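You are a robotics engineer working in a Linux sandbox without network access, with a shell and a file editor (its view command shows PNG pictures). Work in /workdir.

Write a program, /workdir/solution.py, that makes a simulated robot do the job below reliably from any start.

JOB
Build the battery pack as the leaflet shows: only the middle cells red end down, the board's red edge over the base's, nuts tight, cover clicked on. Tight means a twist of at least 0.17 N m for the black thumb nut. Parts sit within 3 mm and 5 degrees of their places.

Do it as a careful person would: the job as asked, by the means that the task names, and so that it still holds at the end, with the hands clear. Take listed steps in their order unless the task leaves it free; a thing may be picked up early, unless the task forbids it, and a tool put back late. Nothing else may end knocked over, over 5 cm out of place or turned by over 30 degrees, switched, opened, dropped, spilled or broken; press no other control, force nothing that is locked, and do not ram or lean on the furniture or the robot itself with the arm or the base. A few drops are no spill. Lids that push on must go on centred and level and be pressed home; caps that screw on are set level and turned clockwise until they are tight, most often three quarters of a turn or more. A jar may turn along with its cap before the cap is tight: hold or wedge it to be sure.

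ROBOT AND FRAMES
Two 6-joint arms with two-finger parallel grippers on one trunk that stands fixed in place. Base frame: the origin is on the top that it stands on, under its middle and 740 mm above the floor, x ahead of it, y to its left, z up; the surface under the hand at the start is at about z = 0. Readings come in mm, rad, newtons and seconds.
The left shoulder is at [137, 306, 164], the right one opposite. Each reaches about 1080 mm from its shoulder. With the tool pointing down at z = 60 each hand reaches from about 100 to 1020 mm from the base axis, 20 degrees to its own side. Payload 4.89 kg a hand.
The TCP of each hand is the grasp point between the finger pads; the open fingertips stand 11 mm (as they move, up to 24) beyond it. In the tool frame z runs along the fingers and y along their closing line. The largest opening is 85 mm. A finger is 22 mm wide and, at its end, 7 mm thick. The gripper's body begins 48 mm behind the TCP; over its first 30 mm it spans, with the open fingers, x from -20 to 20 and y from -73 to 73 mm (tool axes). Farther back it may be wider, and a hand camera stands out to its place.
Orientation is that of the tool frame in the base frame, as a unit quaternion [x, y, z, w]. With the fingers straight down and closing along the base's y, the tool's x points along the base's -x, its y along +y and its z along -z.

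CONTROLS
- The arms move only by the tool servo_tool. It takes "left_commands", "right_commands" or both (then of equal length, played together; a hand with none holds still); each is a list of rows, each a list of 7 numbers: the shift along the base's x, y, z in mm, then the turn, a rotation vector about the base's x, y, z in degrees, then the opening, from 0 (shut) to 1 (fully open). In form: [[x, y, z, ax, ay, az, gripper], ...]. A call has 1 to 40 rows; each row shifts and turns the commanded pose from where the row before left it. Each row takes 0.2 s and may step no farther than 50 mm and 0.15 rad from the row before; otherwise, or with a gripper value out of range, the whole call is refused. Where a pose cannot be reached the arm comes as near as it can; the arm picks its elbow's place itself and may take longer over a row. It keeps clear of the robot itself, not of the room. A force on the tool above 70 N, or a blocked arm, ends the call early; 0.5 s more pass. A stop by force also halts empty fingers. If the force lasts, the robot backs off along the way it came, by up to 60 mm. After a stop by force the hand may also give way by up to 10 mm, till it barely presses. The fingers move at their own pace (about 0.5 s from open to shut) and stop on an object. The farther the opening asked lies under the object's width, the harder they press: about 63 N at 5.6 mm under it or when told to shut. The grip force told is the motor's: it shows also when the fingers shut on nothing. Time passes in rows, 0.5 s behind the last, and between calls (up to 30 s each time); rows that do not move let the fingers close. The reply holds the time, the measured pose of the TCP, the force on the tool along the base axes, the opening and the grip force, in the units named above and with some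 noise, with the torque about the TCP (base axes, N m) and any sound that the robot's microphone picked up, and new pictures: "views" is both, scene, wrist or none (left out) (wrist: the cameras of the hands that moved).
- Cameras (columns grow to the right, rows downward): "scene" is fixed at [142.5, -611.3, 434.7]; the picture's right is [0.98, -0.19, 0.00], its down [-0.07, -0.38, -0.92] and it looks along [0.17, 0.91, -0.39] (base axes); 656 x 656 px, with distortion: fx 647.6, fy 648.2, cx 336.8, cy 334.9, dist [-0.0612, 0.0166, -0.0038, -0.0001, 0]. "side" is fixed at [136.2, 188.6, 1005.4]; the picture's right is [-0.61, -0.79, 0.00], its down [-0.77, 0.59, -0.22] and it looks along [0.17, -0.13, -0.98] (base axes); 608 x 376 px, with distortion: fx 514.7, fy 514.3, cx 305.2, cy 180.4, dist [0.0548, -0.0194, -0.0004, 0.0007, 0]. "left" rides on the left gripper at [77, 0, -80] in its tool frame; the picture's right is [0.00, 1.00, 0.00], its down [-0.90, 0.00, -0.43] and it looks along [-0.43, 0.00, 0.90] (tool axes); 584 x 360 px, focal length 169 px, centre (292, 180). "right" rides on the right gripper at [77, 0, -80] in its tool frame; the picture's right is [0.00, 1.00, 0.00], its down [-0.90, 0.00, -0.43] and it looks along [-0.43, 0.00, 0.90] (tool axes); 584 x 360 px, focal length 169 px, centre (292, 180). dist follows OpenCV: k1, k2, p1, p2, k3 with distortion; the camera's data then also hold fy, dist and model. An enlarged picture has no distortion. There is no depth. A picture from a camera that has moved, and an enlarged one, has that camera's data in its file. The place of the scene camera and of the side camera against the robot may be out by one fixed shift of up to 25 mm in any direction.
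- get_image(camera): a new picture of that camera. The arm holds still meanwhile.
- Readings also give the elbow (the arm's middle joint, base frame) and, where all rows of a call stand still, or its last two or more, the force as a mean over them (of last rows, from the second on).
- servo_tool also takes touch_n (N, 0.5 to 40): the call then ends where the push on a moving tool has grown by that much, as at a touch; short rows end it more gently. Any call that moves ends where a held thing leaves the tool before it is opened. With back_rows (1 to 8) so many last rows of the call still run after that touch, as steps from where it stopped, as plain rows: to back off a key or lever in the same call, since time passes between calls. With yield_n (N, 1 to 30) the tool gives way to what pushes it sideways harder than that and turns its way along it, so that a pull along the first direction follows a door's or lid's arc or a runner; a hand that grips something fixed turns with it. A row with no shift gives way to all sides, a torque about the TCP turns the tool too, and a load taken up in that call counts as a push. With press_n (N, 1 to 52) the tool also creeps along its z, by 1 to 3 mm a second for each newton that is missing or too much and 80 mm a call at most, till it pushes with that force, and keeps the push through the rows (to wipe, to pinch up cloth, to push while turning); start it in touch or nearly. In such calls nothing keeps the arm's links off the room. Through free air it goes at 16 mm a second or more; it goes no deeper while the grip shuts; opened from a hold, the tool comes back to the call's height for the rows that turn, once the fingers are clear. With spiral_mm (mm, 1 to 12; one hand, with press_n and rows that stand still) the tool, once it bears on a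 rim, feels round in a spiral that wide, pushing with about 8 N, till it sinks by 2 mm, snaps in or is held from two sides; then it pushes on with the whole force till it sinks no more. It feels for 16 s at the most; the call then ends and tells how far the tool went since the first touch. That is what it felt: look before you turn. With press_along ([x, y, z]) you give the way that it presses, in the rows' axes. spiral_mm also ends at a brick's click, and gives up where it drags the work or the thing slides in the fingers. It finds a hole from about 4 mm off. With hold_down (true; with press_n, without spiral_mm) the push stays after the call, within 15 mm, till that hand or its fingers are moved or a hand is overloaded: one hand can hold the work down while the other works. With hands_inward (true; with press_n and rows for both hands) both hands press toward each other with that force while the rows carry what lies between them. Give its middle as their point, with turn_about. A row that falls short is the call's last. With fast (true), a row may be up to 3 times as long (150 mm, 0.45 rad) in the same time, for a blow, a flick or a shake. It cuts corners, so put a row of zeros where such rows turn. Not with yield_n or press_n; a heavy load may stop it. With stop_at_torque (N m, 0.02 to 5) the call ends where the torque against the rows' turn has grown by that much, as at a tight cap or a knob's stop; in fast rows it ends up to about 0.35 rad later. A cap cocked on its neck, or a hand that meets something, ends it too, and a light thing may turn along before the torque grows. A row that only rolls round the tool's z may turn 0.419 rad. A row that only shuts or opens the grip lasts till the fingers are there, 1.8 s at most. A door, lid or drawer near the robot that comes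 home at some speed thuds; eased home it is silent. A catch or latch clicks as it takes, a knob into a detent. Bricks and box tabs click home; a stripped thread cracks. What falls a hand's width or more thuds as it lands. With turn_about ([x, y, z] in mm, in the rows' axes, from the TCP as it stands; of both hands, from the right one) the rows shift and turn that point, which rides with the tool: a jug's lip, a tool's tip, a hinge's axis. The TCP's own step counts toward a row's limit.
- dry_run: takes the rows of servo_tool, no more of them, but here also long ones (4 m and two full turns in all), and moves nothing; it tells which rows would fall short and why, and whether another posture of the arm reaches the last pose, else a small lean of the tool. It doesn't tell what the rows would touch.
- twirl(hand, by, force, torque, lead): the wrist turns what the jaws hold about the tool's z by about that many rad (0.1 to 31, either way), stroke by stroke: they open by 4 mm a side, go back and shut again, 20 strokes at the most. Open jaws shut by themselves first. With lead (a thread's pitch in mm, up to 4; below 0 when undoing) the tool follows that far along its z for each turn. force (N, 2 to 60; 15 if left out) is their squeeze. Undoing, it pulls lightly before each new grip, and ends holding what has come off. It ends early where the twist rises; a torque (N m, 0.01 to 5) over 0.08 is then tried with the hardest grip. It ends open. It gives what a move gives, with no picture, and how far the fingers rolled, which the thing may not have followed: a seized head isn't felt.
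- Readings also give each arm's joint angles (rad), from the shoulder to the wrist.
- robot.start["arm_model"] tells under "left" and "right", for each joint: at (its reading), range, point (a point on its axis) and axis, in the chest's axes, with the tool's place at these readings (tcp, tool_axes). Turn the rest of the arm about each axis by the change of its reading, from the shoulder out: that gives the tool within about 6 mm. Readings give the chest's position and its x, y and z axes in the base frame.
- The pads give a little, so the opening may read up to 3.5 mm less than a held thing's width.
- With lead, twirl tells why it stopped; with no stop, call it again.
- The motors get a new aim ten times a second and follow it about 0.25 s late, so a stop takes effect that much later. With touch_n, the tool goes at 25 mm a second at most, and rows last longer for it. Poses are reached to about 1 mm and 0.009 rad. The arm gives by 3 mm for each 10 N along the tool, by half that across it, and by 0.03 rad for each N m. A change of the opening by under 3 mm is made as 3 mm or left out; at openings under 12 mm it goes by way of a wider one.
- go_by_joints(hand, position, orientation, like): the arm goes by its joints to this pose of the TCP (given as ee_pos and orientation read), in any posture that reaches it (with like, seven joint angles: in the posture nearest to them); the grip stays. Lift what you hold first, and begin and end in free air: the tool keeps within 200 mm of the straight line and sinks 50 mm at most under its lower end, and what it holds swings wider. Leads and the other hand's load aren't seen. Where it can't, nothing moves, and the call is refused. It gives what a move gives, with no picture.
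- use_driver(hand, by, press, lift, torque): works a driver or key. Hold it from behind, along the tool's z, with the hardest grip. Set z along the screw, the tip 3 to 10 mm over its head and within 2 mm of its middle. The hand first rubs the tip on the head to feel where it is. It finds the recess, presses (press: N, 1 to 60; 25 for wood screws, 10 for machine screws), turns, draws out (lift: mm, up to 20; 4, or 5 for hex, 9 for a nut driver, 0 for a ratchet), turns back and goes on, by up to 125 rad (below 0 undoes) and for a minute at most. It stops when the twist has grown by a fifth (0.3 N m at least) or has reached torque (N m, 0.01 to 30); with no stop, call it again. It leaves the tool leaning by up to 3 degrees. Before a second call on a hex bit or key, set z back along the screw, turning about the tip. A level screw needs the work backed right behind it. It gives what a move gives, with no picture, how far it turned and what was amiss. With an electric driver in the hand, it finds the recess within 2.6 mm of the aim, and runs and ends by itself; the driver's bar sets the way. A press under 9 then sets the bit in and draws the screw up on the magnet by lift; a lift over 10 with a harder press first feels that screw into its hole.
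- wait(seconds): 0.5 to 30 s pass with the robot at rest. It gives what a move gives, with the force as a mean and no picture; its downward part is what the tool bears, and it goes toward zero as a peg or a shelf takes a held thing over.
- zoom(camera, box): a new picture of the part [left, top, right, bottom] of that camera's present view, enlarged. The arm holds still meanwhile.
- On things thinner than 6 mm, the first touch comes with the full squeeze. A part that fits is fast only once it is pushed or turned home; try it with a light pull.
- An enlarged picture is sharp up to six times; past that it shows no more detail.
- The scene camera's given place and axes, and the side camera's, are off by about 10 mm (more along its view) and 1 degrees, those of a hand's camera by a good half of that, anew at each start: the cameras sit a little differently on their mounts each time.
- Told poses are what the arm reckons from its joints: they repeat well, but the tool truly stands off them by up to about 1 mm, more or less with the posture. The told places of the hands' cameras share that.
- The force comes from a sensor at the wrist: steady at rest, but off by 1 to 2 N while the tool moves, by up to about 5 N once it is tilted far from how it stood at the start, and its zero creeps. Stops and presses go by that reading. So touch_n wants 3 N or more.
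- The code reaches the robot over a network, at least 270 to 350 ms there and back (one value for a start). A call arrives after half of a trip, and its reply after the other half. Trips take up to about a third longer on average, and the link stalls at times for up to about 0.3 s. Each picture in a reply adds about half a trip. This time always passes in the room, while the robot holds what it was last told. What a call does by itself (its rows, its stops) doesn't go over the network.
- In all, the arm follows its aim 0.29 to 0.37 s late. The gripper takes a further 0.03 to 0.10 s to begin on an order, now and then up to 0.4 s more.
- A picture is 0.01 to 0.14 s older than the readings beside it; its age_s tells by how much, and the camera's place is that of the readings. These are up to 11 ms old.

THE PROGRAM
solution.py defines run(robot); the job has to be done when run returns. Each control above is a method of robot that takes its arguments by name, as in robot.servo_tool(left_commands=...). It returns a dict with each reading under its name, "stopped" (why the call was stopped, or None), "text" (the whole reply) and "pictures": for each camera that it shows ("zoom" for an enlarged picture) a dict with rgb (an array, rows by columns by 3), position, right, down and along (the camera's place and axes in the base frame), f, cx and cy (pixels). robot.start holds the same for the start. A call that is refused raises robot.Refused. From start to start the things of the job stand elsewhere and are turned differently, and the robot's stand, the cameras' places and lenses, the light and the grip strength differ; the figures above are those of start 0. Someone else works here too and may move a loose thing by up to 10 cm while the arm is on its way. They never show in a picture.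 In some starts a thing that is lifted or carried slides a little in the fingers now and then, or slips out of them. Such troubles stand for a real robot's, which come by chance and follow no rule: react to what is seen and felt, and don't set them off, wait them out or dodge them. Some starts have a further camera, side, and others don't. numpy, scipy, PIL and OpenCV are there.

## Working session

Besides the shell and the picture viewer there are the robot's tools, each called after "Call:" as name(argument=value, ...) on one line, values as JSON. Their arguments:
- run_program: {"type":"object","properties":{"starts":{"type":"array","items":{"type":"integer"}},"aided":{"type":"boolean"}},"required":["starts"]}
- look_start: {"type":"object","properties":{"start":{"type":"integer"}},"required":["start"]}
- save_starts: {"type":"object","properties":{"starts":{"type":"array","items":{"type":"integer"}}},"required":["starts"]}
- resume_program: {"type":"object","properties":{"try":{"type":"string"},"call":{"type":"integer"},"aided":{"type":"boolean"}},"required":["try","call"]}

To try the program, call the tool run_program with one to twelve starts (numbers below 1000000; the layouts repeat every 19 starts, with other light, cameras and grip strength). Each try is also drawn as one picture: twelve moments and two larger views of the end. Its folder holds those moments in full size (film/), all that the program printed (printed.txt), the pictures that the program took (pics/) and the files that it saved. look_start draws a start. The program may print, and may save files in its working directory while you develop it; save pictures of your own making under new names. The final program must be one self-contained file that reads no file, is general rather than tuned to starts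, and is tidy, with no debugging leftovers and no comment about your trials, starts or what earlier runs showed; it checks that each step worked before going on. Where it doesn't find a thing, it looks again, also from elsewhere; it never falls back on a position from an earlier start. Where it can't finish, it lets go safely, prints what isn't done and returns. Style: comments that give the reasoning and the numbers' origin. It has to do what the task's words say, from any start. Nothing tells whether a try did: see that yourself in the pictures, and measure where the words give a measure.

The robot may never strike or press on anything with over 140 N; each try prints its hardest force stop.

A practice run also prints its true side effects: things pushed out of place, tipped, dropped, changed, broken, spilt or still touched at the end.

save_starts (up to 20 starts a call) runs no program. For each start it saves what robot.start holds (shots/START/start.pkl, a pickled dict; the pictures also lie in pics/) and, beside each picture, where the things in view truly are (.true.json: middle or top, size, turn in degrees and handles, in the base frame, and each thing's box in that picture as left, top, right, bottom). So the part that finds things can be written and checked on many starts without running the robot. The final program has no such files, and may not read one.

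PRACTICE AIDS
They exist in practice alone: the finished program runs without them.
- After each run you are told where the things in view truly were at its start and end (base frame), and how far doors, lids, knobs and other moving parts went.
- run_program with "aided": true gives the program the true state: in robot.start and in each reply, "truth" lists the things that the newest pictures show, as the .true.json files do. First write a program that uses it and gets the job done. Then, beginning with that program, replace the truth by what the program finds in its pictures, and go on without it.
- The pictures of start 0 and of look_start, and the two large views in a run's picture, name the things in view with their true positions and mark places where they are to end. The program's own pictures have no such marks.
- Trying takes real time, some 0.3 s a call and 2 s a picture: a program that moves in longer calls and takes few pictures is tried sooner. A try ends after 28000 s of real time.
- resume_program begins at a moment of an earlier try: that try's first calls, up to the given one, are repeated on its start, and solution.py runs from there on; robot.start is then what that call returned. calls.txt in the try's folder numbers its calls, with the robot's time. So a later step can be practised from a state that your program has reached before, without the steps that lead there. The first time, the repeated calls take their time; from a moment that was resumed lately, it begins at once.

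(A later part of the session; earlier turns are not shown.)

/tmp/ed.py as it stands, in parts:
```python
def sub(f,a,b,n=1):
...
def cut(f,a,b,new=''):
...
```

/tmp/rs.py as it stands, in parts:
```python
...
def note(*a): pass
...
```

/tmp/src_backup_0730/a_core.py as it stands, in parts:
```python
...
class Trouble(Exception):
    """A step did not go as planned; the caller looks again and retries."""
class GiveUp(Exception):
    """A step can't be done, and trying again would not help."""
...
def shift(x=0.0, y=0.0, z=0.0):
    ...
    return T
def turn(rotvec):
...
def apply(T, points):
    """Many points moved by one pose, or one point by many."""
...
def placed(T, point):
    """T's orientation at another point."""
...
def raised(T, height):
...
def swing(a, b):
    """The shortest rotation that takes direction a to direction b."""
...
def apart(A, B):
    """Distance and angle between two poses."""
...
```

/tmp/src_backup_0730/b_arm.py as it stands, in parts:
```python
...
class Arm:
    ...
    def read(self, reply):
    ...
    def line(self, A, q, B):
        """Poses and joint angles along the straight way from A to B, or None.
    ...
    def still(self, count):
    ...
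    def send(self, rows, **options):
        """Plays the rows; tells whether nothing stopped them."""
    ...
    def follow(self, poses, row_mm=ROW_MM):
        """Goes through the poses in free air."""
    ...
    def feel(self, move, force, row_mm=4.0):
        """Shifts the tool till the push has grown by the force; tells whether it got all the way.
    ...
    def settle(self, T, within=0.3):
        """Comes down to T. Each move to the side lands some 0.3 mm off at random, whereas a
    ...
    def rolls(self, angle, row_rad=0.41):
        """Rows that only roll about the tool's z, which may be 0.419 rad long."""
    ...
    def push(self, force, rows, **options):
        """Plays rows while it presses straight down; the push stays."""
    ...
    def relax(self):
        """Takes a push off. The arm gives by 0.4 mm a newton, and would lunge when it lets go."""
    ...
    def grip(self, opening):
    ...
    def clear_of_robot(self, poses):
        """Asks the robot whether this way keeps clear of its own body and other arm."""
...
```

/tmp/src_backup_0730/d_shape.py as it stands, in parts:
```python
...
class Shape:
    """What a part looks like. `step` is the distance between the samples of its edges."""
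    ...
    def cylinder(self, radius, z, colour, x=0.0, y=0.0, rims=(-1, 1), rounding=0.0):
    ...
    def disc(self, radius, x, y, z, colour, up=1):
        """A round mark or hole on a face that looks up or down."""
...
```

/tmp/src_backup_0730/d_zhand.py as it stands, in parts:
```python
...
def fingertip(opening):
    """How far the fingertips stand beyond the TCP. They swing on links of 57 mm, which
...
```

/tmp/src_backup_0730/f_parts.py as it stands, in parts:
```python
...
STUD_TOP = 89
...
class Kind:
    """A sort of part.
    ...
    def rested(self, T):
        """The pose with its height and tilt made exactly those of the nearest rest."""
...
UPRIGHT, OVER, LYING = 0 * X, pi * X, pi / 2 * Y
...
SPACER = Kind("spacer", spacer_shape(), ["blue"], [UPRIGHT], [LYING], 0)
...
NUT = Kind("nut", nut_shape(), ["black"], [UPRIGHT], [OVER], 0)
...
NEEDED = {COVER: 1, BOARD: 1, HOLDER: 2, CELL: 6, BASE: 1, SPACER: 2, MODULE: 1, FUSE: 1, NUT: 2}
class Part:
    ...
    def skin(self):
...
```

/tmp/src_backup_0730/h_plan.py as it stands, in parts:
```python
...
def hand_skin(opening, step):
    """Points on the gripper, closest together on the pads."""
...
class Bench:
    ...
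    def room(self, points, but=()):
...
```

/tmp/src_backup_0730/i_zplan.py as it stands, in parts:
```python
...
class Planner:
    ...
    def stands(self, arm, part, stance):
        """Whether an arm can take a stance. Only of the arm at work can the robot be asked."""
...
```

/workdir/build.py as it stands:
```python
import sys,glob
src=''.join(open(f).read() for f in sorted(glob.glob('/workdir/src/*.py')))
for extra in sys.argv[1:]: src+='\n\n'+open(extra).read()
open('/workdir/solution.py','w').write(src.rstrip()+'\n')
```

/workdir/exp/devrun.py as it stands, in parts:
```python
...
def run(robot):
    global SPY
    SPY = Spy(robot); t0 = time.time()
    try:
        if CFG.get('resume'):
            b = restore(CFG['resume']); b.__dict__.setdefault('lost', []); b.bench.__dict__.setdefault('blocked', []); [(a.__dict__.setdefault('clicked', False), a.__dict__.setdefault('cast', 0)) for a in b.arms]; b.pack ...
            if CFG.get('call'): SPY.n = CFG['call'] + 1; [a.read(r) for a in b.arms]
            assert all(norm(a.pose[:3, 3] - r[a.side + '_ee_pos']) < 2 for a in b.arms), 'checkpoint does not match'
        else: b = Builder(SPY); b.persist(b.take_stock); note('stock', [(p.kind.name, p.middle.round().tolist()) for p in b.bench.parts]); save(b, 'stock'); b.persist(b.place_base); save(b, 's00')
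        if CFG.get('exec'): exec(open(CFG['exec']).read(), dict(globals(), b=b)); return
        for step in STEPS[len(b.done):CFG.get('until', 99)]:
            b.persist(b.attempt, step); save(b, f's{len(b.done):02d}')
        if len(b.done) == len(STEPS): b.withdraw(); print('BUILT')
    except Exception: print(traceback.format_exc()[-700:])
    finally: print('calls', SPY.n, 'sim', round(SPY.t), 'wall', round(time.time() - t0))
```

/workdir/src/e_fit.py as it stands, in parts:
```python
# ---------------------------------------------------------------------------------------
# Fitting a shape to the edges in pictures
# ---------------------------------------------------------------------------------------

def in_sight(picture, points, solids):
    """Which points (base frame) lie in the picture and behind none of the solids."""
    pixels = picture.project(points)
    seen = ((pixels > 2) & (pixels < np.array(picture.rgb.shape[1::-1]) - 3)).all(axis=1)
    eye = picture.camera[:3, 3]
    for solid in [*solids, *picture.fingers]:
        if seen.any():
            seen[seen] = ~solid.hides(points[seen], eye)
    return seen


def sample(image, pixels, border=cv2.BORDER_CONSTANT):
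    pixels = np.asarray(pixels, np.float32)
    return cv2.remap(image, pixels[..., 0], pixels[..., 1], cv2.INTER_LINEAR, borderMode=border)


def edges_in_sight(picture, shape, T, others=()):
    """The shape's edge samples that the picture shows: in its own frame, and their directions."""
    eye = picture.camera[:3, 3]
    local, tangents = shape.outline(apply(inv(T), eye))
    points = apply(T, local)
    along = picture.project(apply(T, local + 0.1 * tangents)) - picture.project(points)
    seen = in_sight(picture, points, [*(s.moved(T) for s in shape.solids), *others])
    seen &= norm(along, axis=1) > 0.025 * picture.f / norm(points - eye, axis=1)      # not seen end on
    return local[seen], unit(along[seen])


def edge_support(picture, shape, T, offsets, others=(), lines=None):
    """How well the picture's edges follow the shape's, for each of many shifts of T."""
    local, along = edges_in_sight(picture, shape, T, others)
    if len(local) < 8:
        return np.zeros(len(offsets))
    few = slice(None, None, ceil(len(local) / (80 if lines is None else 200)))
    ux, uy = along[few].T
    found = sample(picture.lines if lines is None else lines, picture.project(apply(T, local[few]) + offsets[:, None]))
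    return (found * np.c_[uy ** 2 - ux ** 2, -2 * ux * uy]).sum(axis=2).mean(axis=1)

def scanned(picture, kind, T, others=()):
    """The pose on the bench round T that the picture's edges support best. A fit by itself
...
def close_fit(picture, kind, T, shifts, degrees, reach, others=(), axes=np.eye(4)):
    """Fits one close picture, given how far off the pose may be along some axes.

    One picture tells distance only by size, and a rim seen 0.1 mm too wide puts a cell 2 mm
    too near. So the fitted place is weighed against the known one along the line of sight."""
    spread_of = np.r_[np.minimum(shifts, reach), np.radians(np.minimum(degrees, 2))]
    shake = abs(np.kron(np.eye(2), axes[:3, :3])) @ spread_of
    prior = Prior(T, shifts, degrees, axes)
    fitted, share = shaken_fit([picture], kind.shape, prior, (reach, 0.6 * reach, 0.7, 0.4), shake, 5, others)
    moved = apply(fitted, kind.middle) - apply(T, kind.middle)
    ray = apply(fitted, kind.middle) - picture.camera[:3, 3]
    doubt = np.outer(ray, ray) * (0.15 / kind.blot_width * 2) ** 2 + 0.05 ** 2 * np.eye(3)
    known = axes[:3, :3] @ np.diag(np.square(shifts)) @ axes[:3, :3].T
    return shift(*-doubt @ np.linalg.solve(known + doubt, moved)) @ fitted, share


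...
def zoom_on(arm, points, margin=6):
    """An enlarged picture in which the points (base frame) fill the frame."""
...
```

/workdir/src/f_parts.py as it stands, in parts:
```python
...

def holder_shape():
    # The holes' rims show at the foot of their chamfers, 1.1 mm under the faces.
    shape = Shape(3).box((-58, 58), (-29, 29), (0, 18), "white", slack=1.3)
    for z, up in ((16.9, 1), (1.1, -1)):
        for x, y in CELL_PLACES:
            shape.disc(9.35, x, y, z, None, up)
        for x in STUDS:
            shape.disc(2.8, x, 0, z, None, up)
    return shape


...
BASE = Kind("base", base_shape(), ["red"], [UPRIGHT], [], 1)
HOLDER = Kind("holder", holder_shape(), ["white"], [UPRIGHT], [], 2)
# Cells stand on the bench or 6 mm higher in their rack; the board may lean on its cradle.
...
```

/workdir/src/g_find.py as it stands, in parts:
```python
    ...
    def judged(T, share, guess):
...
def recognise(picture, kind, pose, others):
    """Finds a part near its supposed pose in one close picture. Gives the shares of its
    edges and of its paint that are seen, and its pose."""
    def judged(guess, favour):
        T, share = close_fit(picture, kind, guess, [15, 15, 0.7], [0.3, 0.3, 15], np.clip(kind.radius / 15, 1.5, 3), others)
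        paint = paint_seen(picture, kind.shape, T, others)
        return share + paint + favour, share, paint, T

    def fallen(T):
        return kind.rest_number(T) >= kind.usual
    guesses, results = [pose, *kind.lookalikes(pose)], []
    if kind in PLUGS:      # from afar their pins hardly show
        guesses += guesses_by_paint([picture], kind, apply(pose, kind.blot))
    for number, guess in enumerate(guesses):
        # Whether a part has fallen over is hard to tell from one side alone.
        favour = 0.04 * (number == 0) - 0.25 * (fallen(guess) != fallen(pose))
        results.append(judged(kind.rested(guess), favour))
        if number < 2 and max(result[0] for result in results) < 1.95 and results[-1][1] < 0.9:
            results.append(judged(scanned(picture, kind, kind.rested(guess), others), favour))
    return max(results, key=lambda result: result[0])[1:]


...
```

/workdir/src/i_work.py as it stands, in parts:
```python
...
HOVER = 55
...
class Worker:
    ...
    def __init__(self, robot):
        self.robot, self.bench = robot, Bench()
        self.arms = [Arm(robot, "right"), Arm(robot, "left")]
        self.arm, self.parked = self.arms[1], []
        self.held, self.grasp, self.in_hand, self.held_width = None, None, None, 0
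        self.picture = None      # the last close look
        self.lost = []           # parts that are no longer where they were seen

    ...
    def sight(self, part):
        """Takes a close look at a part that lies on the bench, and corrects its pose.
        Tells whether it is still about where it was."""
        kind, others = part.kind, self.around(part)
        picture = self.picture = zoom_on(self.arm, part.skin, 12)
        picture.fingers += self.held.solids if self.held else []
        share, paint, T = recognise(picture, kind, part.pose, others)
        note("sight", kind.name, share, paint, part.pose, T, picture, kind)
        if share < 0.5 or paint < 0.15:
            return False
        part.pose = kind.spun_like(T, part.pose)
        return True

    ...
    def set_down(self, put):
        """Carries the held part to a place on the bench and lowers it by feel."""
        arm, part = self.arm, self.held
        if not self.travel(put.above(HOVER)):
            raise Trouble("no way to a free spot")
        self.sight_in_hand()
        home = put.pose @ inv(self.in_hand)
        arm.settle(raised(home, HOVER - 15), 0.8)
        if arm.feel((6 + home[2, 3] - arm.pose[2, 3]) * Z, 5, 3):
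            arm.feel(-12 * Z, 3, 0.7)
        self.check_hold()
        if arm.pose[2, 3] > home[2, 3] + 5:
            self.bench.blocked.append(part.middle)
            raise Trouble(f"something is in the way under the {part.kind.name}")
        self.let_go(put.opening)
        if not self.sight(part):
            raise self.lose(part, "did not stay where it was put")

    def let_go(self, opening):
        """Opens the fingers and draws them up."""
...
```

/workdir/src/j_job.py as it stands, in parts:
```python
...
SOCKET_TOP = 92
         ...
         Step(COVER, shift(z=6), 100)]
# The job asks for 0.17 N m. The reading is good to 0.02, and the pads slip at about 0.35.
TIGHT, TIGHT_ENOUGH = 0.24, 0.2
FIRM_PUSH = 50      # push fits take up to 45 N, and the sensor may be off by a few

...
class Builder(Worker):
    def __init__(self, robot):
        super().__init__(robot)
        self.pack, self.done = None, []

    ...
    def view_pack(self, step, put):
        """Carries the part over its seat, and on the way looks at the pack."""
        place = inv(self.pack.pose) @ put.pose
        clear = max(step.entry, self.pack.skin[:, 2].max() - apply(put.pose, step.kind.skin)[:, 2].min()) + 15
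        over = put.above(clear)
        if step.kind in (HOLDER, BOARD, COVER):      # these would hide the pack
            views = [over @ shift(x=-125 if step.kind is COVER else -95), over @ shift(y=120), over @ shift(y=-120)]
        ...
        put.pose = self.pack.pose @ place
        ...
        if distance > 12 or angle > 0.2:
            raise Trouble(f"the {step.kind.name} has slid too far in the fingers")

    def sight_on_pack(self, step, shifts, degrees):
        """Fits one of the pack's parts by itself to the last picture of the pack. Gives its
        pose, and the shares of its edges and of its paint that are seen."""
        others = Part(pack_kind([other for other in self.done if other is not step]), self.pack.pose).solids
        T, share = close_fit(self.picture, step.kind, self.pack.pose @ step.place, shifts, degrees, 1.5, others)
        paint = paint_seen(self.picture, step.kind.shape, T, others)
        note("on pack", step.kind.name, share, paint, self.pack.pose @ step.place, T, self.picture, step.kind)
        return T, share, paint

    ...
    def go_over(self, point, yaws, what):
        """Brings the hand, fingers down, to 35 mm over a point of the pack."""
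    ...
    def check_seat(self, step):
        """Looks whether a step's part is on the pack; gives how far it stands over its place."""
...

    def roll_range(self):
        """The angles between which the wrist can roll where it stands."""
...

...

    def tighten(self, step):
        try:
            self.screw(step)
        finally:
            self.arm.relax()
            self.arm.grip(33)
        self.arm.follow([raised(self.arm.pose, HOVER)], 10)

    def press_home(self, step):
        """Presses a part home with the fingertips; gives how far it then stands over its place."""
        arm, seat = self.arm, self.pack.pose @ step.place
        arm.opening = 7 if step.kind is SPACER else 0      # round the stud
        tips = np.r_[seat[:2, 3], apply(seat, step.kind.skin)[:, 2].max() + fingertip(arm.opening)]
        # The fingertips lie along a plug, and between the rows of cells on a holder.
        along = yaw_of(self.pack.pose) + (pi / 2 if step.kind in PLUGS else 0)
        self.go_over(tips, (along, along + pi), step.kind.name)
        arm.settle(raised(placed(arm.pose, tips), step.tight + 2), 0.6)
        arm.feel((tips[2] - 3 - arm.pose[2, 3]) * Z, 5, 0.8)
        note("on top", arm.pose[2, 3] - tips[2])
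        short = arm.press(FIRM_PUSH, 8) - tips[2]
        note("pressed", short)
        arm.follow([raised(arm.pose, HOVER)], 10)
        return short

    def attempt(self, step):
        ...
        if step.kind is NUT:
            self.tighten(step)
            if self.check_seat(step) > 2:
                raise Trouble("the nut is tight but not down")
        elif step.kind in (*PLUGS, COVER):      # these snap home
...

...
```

View /workdir/t.png

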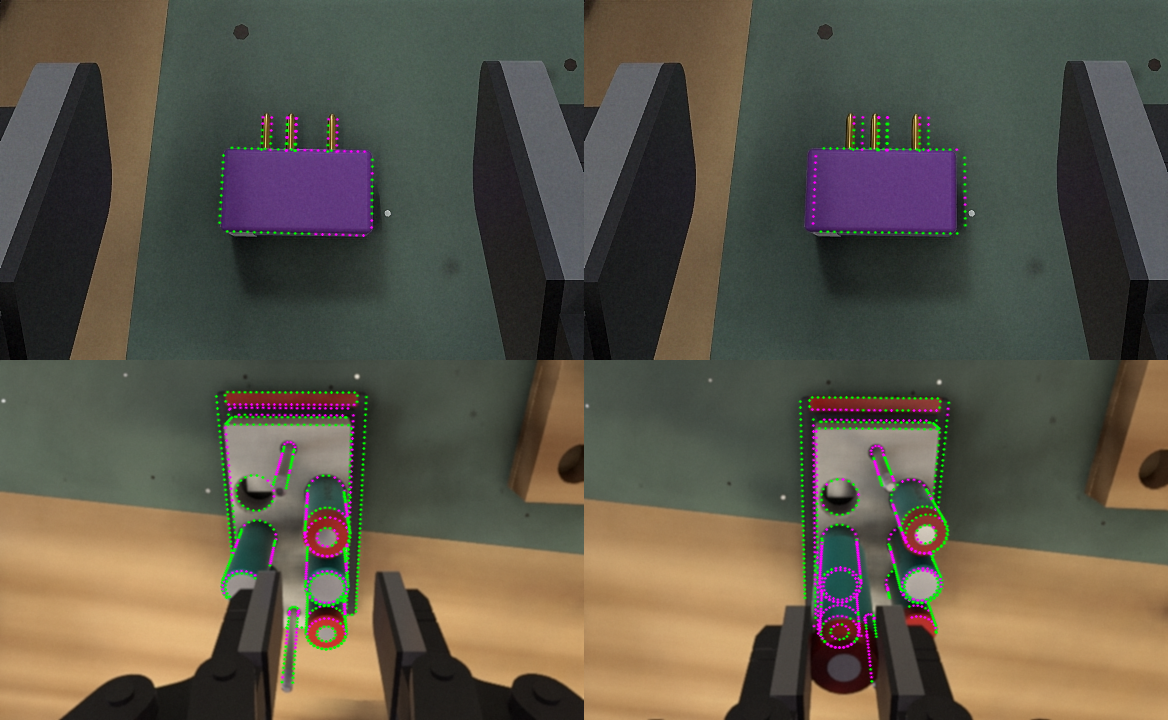

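```bash
cd /workdir && export OMP_NUM_THREADS=1 && cat > /tmp/a.py <<'EOF'
exec(open('/tmp/ed.py').read())
sub('g_find.py','''    def judged(guess, favour):
        T, share = close_fit(picture, kind, guess, [15, 15, 0.7], [0.3, 0.3, 15], np.clip(kind.radius / 15, 1.5, 3), others)''','''    def judged(guess, favour, reach):
        T, share = close_fit(picture, kind, guess, [15, 15, 0.7], [0.3, 0.3, 15], reach, others)''')
sub('g_find.py','judged(kind.rested(guess), favour))','judged(kind.rested(guess), favour, np.clip(kind.radius / 15, 1.5, 3)))')
sub('g_find.py','others), favour))','others), favour, 0.2 + kind.radius / 50))')
sub('e_fit.py','(reach, 0.6 * reach, 0.7, 0.4), shake','(reach, 0.6 * reach, min(0.7, 0.6 * reach), 0.4), shake')
sub('i_work.py','if share < 0.5 or paint < 0.15:','if share < (0.5 if kind in NEEDED else 0.42) or paint < 0.15:      # the pack\'s parts have play')
# stud
sub('f_parts.py','''def holder_shape():''','''def stud_shape():
    """The last 6 mm of a stud, which end in a short cone."""
    return Shape(0.6, is_round=True).cylinder(2.55, (-6, -1.8), "grey", rims=(1,)).disc(1.5, 0, 0, 0, None)


def holder_shape():''')
sub('f_parts.py','''HOLDER = Kind(''','''STUD = Kind("stud", stud_shape(), ["grey"], [UPRIGHT], [], 0)
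HOLDER = Kind(''')
sub('j_job.py','''        clear = max(step.entry, self.pack.skin[:, 2].max() - apply(put.pose, step.kind.skin)[:, 2].min()) + 15
''','''        clear = max(step.entry, self.pack.skin[:, 2].max() - apply(put.pose, step.kind.skin)[:, 2].min()) + 20
''')
sub('j_job.py','''            raise Trouble(f"the {step.kind.name} has slid too far in the fingers")
''','''            raise Trouble(f"the {step.kind.name} has slid too far in the fingers")
        if step.kind in (SPACER, NUT):      # what is seen of the pack has play round the studs
            stud = shift(*put.pose[:2, 3], STUD_TOP)
            picture = zoom_on(self.arm, apply(stud, STUD.skin))
            seen, share = close_fit(picture, STUD, scanned(picture, STUD, stud, self.held.solids),
                                    [1, 1, 0.01], [0.01] * 3, 0.5, self.held.solids)
            note("stud", "", share, 0.0, stud, seen, picture, STUD)
            if share > 0.6 and apart(seen, stud)[0] < 2.5:
                put.pose = seen @ inv(stud) @ put.pose
''')
cut('j_job.py','    def roll_range(self):','    def press_home','''    def tighten(self, step):
        """Screws a nut down with the fingers, which may still be round it."""
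        arm, seat = self.arm, self.pack.pose @ step.place
        level = np.r_[seat[:2, 3], SOCKET_TOP + 2 + fingertip(24)]
        if norm(arm.pose[:3, 3] - level) > 10:
            arm.opening = NUT_OPENING
            self.go_over(level, np.arange(4) * pi / 2, "nut")
            arm.settle(placed(arm.pose, level + 15 * Z))
            if not arm.feel(-15 * Z, 5, 2):
                raise Trouble("the fingers met something by the nut")
        wrench = Wrench(arm, np.r_[arm.pose[:2, 3], level[2]])
        try:
            ends = wrench.roll_range(lambda hand: self.bench.room(hand, [self.pack]) > 5)
            wrench.run_down(*ends)
            wrench.make_tight(*ends, seat)
            self.tight.append(step)
        finally:
            arm.relax()
            arm.grip(NUT_OPENING)
        arm.follow([raised(arm.pose, HOVER)], 10)

''')
sub('j_job.py','''        self.pack, self.done = None, []''','''        self.pack, self.done = None, []      # done: the steps whose parts are on the pack
        self.tight = []                      # those whose nuts are tight''')
sub('j_job.py','''            self.tighten(step)
            if self.check_seat(step) > 2:
                raise Trouble("the nut is tight but not down")''','''            if step not in self.tight:
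                self.tighten(step)
            if self.check_seat(step) > 3:
                self.tight.remove(step)
                raise Trouble("the nut is tight but not down")''')
sub('j_job.py','''# The job asks for 0.17 N m. The reading is good to 0.02, and the pads slip at about 0.35.
TIGHT, TIGHT_ENOUGH = 0.24, 0.2
''','')
open('/workdir/src/i_zzwrench.py','w').write('''# ---------------------------------------------------------------------------------------
# Turning a nut
# ---------------------------------------------------------------------------------------

# The job asks for 0.17 N m, and the reading is good to 0.02.
TIGHT, TIGHT_ENOUGH = 0.24, 0.2
# The knurled rim grips like an octagon: 23 mm across its flats and 25 across its corners.
FLAT, NUT_OPENING = pi / 4, 32


class Wrench:
    """A hand that stands round a nut, with its fingertips at a level 2 mm over the sockets."""

    def __init__(self, arm, level):
        self.arm, self.level = arm, level
        self.idle = 0      # what the twist reads with open fingers

    def roll_range(self, has_room):
        """The angles between which the wrist can roll where it stands."""
        arm, hand, ends = self.arm, hand_skin(NUT_OPENING, 7), []
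        for limit in arm.limits[5] + [0.1, -0.1]:
            angles = list(itertools.takewhile(lambda angle: has_room(apply(arm.pose @ turn(Z * angle), hand)),
                                              np.linspace(0, limit - arm.roll, 30)))
            while angles and not arm.clear_of_robot([arm.pose @ turn(Z * angle) for angle in angles[::-5][::-1]]):
                angles = angles[:-2]
            ends.append(arm.roll + (angles[-1] if angles else 0))
        if ends[1] - ends[0] < 1.2 * FLAT:
            raise GiveUp("the wrist has no room to turn the nut")
        return ends

    def rise(self):
        return self.arm.pose[2, 3] - self.level[2]

    def stand(self, rise):
        """Centres the open hand, and sets it upright so far over its level."""
        arm = self.arm
        arm.follow([placed(swing(arm.pose[:3, 2], -Z) @ arm.pose, self.level + rise * Z)])

    def take_anew(self, low, depth):
        """Lets go, rolls back to the first flats after the angle low, and grips so far under the
        level. A grip beside the flats would itself turn the nut, or the pack with it."""
        arm = self.arm
        flats = arm.roll + FLAT / 2 * (arm.width > 24.2)
        back = low + (flats - low) % FLAT - arm.roll
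        arm.relax()
        arm.grip(NUT_OPENING)
        self.stand(0.5)
        if not arm.send(arm.rolls(back) + arm.still(1), stop_at_torque=0.12):
            raise Trouble("the fingers met something by the nut")
        self.stand(0)
        if depth and not arm.feel(-(depth + self.rise()) * Z, 5, 1):
            raise Trouble("the fingers met something by the nut")
        self.idle = arm.moment[2]
        arm.grip(16)

    def holds(self):
        return self.arm.width > 21

    def run_down(self, low, high):
        """Turns the nut till it meets its seat, in strokes as long as the wrist allows.

        These sweep over a socket, so toward the end the fingers have only the top 3 mm of
        the rim and may slip off. Six turns bring the nut down."""
        arm, turned = self.arm, 0
        while turned < 10 * 2 * pi:
            self.take_anew(low, 0)
            turned += high - arm.roll
            free = self.holds() and arm.push(8, arm.rolls(high - arm.roll) + arm.still(1), stop_at_torque=0.11)
            note("stroke", free, (turned - high + arm.roll) / 2 / pi, arm.pose[:3, 3] - self.level, arm.width, arm.force, arm.moment)
            if not free or not self.holds():
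                return
        raise Trouble("the nut does not go down")

    def make_tight(self, low, high, seat):
        """Tightens the nut in short strokes with a deep grip, for which the fingers have to stay
        within 27 degrees of the pack's cross line. A push keeps the pack from turning along."""
        arm = self.arm
        across = arm.roll + atan2(-seat[:3, 1] @ arm.pose[:3, 0], seat[:3, 1] @ arm.pose[:3, 1]) + pi * np.arange(-3, 4)
        spans = np.clip(across[:, None] + np.radians([-27, 27]), low, high)
        low, high = max(spans, key=lambda span: np.ptp(span) - 0.01 * abs(span[0] - arm.roll))
        if high - low < FLAT:
            raise GiveUp("the wrist has no room to tighten the nut")
        bits = 0
        for _ in range(16):
            self.take_anew(low, 4.5)
            if not self.holds():
                raise Trouble("the nut is not between the fingers")
            # On its seat the twist grows by 0.2 N m a radian; it is read at rest after each bit.
            while arm.roll < high - 0.06 and self.rise() > -6.5:
                arm.push(18, arm.rolls(min(0.2, high - arm.roll), 0.1) + arm.still(3))
                twist = arm.moment[2] - self.idle
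                bits += twist > TIGHT_ENOUGH
                note("bit", twist, arm.roll - low, arm.pose[:3, 3] - self.level, arm.width, arm.force)
                if twist > TIGHT or bits > 3:
                    return
        raise Trouble("the nut does not get tight")


''')
sub('i_work.py','''        if arm.pose[2, 3] > home[2, 3] + 5:
            self.bench.blocked.append(part.middle)
            raise Trouble(f"something is in the way under the {part.kind.name}")
        self.let_go(put.opening)
        if not self.sight(part):''','''        early, before = arm.pose[2, 3] > home[2, 3] + 5, self.landed_early
        self.landed_early = early and not before
        if self.landed_early:      # if that happens twice, the part is held otherwise than thought
            self.bench.blocked.append(part.middle)
            raise Trouble(f"something is in the way under the {part.kind.name}")
        self.let_go(put.opening)
        if early or not self.sight(part):''')
sub('i_work.py','''        self.lost = []           # parts''','''        self.landed_early = False
        self.lost = []           # parts''')
EOF
python - < /tmp/a.py;  R="039_start2" K="module" python - < /tmp/rs.py
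python - <<'EOF'
s=open('/workdir/exp/devrun.py').read()
s=s.replace("b.__dict__.setdefault('lost', []);","b.__dict__.setdefault('tight', []); b.__dict__.setdefault('landed_early', False);")
open('/workdir/exp/devrun.py','w').write(s)
EOF
ls src; python build.py exp/devrun.py; grep -n "def fingertip" -A6 src/d_zhand.py
```

```text
1041 module old 0.73 1.00 new 0.94 1.00 [1.1 0.7 0. ] 1.1 t1.9
1044 module old 1.00 1.00 new 0.93 1.00 [ 0.8  0.4 -0. ] 0.4 t1.7
1050 module old 0.89 1.00 new 0.94 1.00 [ 0.1 -0.1  0. ] 0.1 t1.6
1053 module old 1.00 1.00 new 1.00 1.00 [-0.  0.  0.] 1.0 t1.3
a_core.py
b_arm.py
c_pic.py
d_shape.py
d_zhand.py
e_fit.py
f_parts.py
g_find.py
h_plan.py
i_work.py
i_zplan.py
i_zzwrench.py
j_job.py
k_run.py
5:def fingertip(opening):
6-    """How far the fingertips stand beyond the TCP. They swing on links of 57 mm, which
7-    gives the stated 11 mm when open and about 24 mm when nearly shut."""
8-    return (57.15 ** 2 - (opening / 2 - 5) ** 2) ** 0.5 - 32.5
9-
10-
11-def link(a, b, half_width, half_thickness):
```

```bash
cd /workdir && sed -i 's/        if high - low < FLAT:/        if high - low < 1.15 * FLAT:/' src/i_zzwrench.py && python build.py exp/devrun.py; (for i in $(seq 1 12); do sleep 120; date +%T; top -bn1 | head -12 | tail -9 | cut -c1-90; done > /tmp/top.txt 2>&1 &)
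```

```text
(no output)
```

Call:
run_program(starts=[3,4,5,6])

```text
start 3: the program ran to its end; ended at 1780 s after 992 calls; force stops 2, the hardest at 72 N; side effects: none; picture: runs/040_start3/film.png
truly, at the start (base frame, mm): battery pack base middle [216.0, 13.0, 44.0], turned -179.0 degrees; cell holder middle [118.0, 262.0, 9.0], turned 157.0 degrees; cell holder middle [288.0, 156.0, 9.0], turned -94.0 degrees; teal cell middle [204.0, -138.0, 38.0], turned 102.0 degrees; teal cell middle [196.0, -97.0, 38.0], turned 172.0 degrees; teal cell middle [19.0, -187.0, 32.0], turned -48.0 degrees; teal cell middle [241.0, -88.0, 38.0], turned -48.0 degrees; teal cell middle [258.0, -170.0, 38.0], turned 22.0 degrees; teal cell middle [249.0, -129.0, 38.0], turned 92.0 degrees; blue spacer middle [182.0, 114.0, 15.0], turned -176.0 degrees; blue spacer middle [207.0, 187.0, 15.0], turned 153.0 degrees; green contact board middle [403.0, -172.0, 17.0], turned 0.0 degrees; black thumb nut middle [425.0, 104.0, 8.0], turned 100.0 degrees; black thumb nut middle [316.0, 62.0, 8.0], turned 164.0 degrees; yellow blade fuse middle [318.0, -238.0, 3.0], turned -116.0 degrees; purple balance module middle [108.0, -127.0, 7.0], turned -3.0 degrees
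truly, at the end (base frame, mm): battery pack base middle [183.0, 39.0, 44.0], turned 158.0 degrees; cell holder middle [183.0, 40.0, 23.0], turned 158.0 degrees; cell holder middle [183.0, 40.0, 70.0], turned 157.0 degrees; teal cell middle [154.0, 33.0, 46.0], turned 73.0 degrees; teal cell middle [177.0, 23.0, 46.0], turned 169.0 degrees; teal cell middle [212.0, 46.0, 46.0], turned -79.0 degrees; teal cell middle [168.0, 65.0, 46.0], turned -78.0 degrees; teal cell middle [190.0, 55.0, 46.0], turned -56.0 degrees; teal cell middle [199.0, 14.0, 46.0], turned 79.0 degrees; blue spacer middle [226.0, 22.0, 46.0], turned 158.0 degrees; blue spacer middle [140.0, 57.0, 46.0], turned 118.0 degrees; green contact board middle [183.0, 40.0, 86.0], turned 157.0 degrees; black thumb nut middle [139.0, 57.0, 89.0], turned 46.0 degrees; black thumb nut middle [226.0, 21.0, 89.0], turned 91.0 degrees; yellow blade fuse middle [259.0, 161.0, 3.0], turned -90.0 degrees; purple balance module middle [198.0, 34.0, 96.0], turned -23.0 degrees
Trouble: the module is not where it was.
Trouble: the right arm did not get through: stopped in row 3 (right hand): the force on the tool passed its limit at 72 N (the readings are from after the stop); the commanded pose is now the measured one.
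Trouble: the pack is not where it was.
Trouble: something is in the way under the fuse.
 ~~~~~~~~~~~~^^
  File "solution.py", line 2369, in recover
    self.search()
    ~~~~~~~~~~~^^
  File "solution.py", line 1658, in search
    found = (find(self.look_round(part.middle), part.kind, 1, known, 0.1 * (part.kind in NEEDED))
             ~~~~^^^^^^^^^^^^^^^^^^^^^^^^^^^^^^^^^^^^^^^^^^^^^^^^^^^^^^^^^^^^^^^^^^^^^^^^^^^^^^^^
  File "solution.py", line 1205, in find
    places, found, parts = paint_places(pictures, kind), {}, []
                           ~~~~~~~~~~~~^^^^^^^^^^^^^^^^
  File "solution.py", line 1086, in paint_places
    share = (votes / (views + 0.5)).astype(np.float32)
            ^^^^^^^^^^^^^^^^^^^^^^^^^^^^^^
AttributeError: 'float' object has no attribute 'astype'

calls 992 sim 1779 wall 2254

start 4: the program ran to its end; ended at 2237 s after 1341 calls; force stops 0; side effects: none; picture: runs/040_start4/film.png
truly, at the start (base frame, mm): battery pack base middle [291.0, 74.0, 44.0], turned -87.0 degrees; cell holder middle [122.0, 90.0, 9.0], turned 96.0 degrees; cell holder middle [283.0, 260.0, 9.0], turned 80.0 degrees; teal cell middle [281.0, -92.0, 38.0], turned 93.0 degrees; teal cell middle [279.0, -50.0, 38.0], turned 163.0 degrees; teal cell middle [196.0, -230.0, 32.0], turned 163.0 degrees; teal cell middle [325.0, -47.0, 38.0], turned -57.0 degrees; teal cell middle [329.0, -131.0, 38.0], turned 13.0 degrees; teal cell middle [327.0, -89.0, 38.0], turned 83.0 degrees; blue spacer middle [220.0, 55.0, 15.0], turned 84.0 degrees; blue spacer middle [199.0, -89.0, 15.0], turned 175.0 degrees; green contact board middle [413.0, -133.0, 21.0], turned -104.0 degrees; black thumb nut middle [385.0, 80.0, 8.0], turned 109.0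 degrees; black thumb nut middle [493.0, 54.0, 8.0], turned -33.0 degrees; yellow blade fuse middle [434.0, 123.0, 3.0], turned -39.0 degrees; purple balance module middle [63.0, -86.0, 7.0], turned -93.0 degrees
truly, at the end (base frame, mm): battery pack base middle [285.0, 63.0, 44.0], turned -84.0 degrees; cell holder middle [285.0, 63.0, 70.0], turned 96.0 degrees; cell holder middle [285.0, 63.0, 23.0], turned 96.0 degrees; teal cell middle [300.0, 89.0, 46.0], turned 107.0 degrees; teal cell middle [302.0, 65.0, 46.0], turned 168.0 degrees; teal cell middle [305.0, 42.0, 46.0], turned 174.0 degrees; teal cell middle [265.0, 85.0, 46.0], turned -50.0 degrees; teal cell middle [268.0, 61.0, 46.0], turned -4.0 degrees; teal cell middle [270.0, 38.0, 46.0], turned 78.0 degrees; blue spacer middle [290.0, 17.0, 46.0], turned 152.0 degrees; blue spacer middle [280.0, 109.0, 46.0], turned 167.0 degrees; green contact board middle [285.0, 64.0, 86.0], turned -85.0 degrees; black thumb nut middle [290.0, 16.0, 89.0], turned 91.0 degrees; black thumb nut middle [280.0, 110.0, 89.0], turned -87.0 degrees; yellow blade fuse middle [287.0, 48.0, 95.0], turned -85.0 degrees; orange pack cover middle [285.0, 63.0, 73.0], turned -84.0 degrees
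Trouble: the left arm did not get through: stopped in row 6 (left hand): the held thing left the tool; the commanded pose is now the measured one.
the holder has slipped out
Trouble: the left arm did not get through: stopped in row 5 (left hand): the held thing left the tool; the commanded pose is now the measured one.
the module has slipped out
Trouble: the left arm did not get through: stopped in row 5 (left hand): the held thing left the tool; the commanded pose is now the measured one.
the module has slipped out
Trouble: the left arm did not get through: stopped in row 4 (left hand): the held thing left the tool; the commanded pose is now the measured one.
the module has slipped out
Trouble: the fuse does not go in.
Trouble: the fuse does not go in.
BUILT
calls 1341 sim 2236 wall 3471

start 5: the program ran to its end; ended at 1750 s after 990 calls; force stops 0; side effects: none; picture: runs/040_start5/film.png
truly, at the start (base frame, mm): battery pack base middle [173.0, 218.0, 44.0], turned 46.0 degrees; cell holder middle [233.0, 414.0, 9.0], turned 65.0 degrees; cell holder middle [363.0, 395.0, 9.0], turned -90.0 degrees; teal cell middle [270.0, 50.0, 38.0], turned 90.0 degrees; teal cell middle [270.0, 92.0, 38.0], turned 160.0 degrees; teal cell middle [188.0, 36.0, 32.0], turned 144.0 degrees; teal cell middle [316.0, 92.0, 38.0], turned -60.0 degrees; teal cell middle [316.0, 8.0, 38.0], turned 10.0 degrees; teal cell middle [316.0, 50.0, 38.0], turned 80.0 degrees; blue spacer middle [308.0, 378.0, 15.0], turned 87.0 degrees; blue spacer middle [363.0, -48.0, 15.0], turned 160.0 degrees; green contact board middle [406.0, 67.0, 21.0], turned -78.0 degrees; black thumb nut middle [307.0, 154.0, 8.0], turned -77.0 degrees; black thumb nut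 middle [368.0, 243.0, 8.0], turned 67.0 degrees; yellow blade fuse middle [492.0, 133.0, 3.0], turned 17.0 degrees; purple balance module middle [132.0, 89.0, 7.0], turned 80.0 degrees
truly, at the end (base frame, mm): battery pack base middle [166.0, 234.0, 44.0], turned 26.0 degrees; cell holder middle [166.0, 234.0, 70.0], turned 26.0 degrees; cell holder middle [166.0, 233.0, 23.0], turned -154.0 degrees; teal cell middle [152.0, 208.0, 46.0], turned 82.0 degrees; teal cell middle [158.0, 249.0, 46.0], turned 163.0 degrees; teal cell middle [136.0, 239.0, 46.0], turned 140.0 degrees; teal cell middle [180.0, 260.0, 46.0], turned -57.0 degrees; teal cell middle [173.0, 218.0, 46.0], turned -28.0 degrees; teal cell middle [195.0, 228.0, 46.0], turned 34.0 degrees; blue spacer middle [124.0, 213.0, 46.0], turned 86.0 degrees; blue spacer middle [208.0, 255.0, 46.0], turned 118.0 degrees; green contact board middle [166.0, 234.0, 86.0], turned 26.0 degrees; black thumb nut middle [208.0, 254.0, 89.0], turned -172.0 degrees; black thumb nut middle [123.0, 213.0, 89.0], turned -11.0 degrees; yellow blade fuse middle [181.0, 241.0, 95.0], turned 26.0 degrees; purple balance module middle [152.0, 227.0, 96.0], turned -154.0 degrees
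BUILT
calls 990 sim 1750 wall 2094

start 6: the program ran to its end; ended at 2100 s after 1258 calls; force stops 0; side effects: none; picture: runs/040_start6/film.png
truly, at the start (base frame, mm): battery pack base middle [225.0, 55.0, 44.0], turned 2.0 degrees; cell holder middle [248.0, 303.0, 9.0], turned -105.0 degrees; cell holder middle [340.0, 172.0, 9.0], turned -92.0 degrees; teal cell middle [270.0, -100.0, 38.0], turned 90.0 degrees; teal cell middle [270.0, -58.0, 38.0], turned 160.0 degrees; teal cell middle [84.0, -60.0, 32.0], turned -10.0 degrees; teal cell middle [316.0, -58.0, 38.0], turned -60.0 degrees; teal cell middle [316.0, -142.0, 38.0], turned 10.0 degrees; teal cell middle [316.0, -100.0, 38.0], turned 80.0 degrees; blue spacer middle [153.0, 139.0, 15.0], turned -36.0 degrees; blue spacer middle [328.0, 263.0, 15.0], turned 90.0 degrees; green contact board middle [472.0, -135.0, 7.0], turned -88.0 degrees; black thumb nut middle [424.0, 81.0, 8.0], turned -130.0 degrees; black thumb nut middle [480.0, 96.0, 8.0], turned -99.0 degrees; yellow blade fuse middle [365.0, -36.0, 3.0], turned 4.0 degrees; purple balance module middle [471.0, 144.0, 7.0], turned 146.0 degrees
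truly, at the end (base frame, mm): battery pack base middle [228.0, 56.0, 44.0], turned 1.0 degrees; cell holder middle [228.0, 55.0, 23.0], turned 1.0 degrees; cell holder middle [228.0, 56.0, 70.0], turned -179.0 degrees; teal cell middle [204.0, 72.0, 46.0], turned 48.0 degrees; teal cell middle [228.0, 38.0, 46.0], turned 135.0 degrees; teal cell middle [205.0, 38.0, 46.0], turned -57.0 degrees; teal cell middle [227.0, 73.0, 46.0], turned -29.0 degrees; teal cell middle [252.0, 39.0, 46.0], turned 92.0 degrees; blue spacer middle [181.0, 55.0, 46.0], turned -33.0 degrees; blue spacer middle [275.0, 57.0, 46.0], turned 61.0 degrees; green contact board middle [228.0, 55.0, 86.0], turned 1.0 degrees; black thumb nut middle [181.0, 55.0, 89.0], turned 156.0 degrees; black thumb nut middle [275.0, 57.0, 89.0], turned -126.0 degrees; yellow blade fuse middle [365.0, -36.0, 3.0], turned 4.0 degrees; purple balance module middle [209.0, 55.0, 101.0], turned -179.0 degrees; orange pack cover middle [221.0, 251.0, 66.0], turned -91.0 degrees
Trouble: no way to the pack.
Trouble: the left arm did not get through: stopped in row 4 (left hand): the arm was blocked; the commanded pose is now the measured one.
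Trouble: the module is not on the pack.
Trouble: the module is out of reach as it seems to lie.
Trouble: the module is not where it was.
Trouble: the module is out of reach as it seems to lie.
Trouble: the module is out of reach as it seems to lie.
Traceback (most recent call last):
  File "solution.py", line 2471, in run
    b.persist(b.attempt, step); save(b, f's{len(b.done):02d}')
    ~~~~~~~~~^^^^^^^^^^^^^^^^^
  File "solution.py", line 2381, in persist
    raise GiveUp("too many troubles in a row")
<run_path>.GiveUp: too many troubles in a row

calls 1258 sim 2100 wall 2024
```

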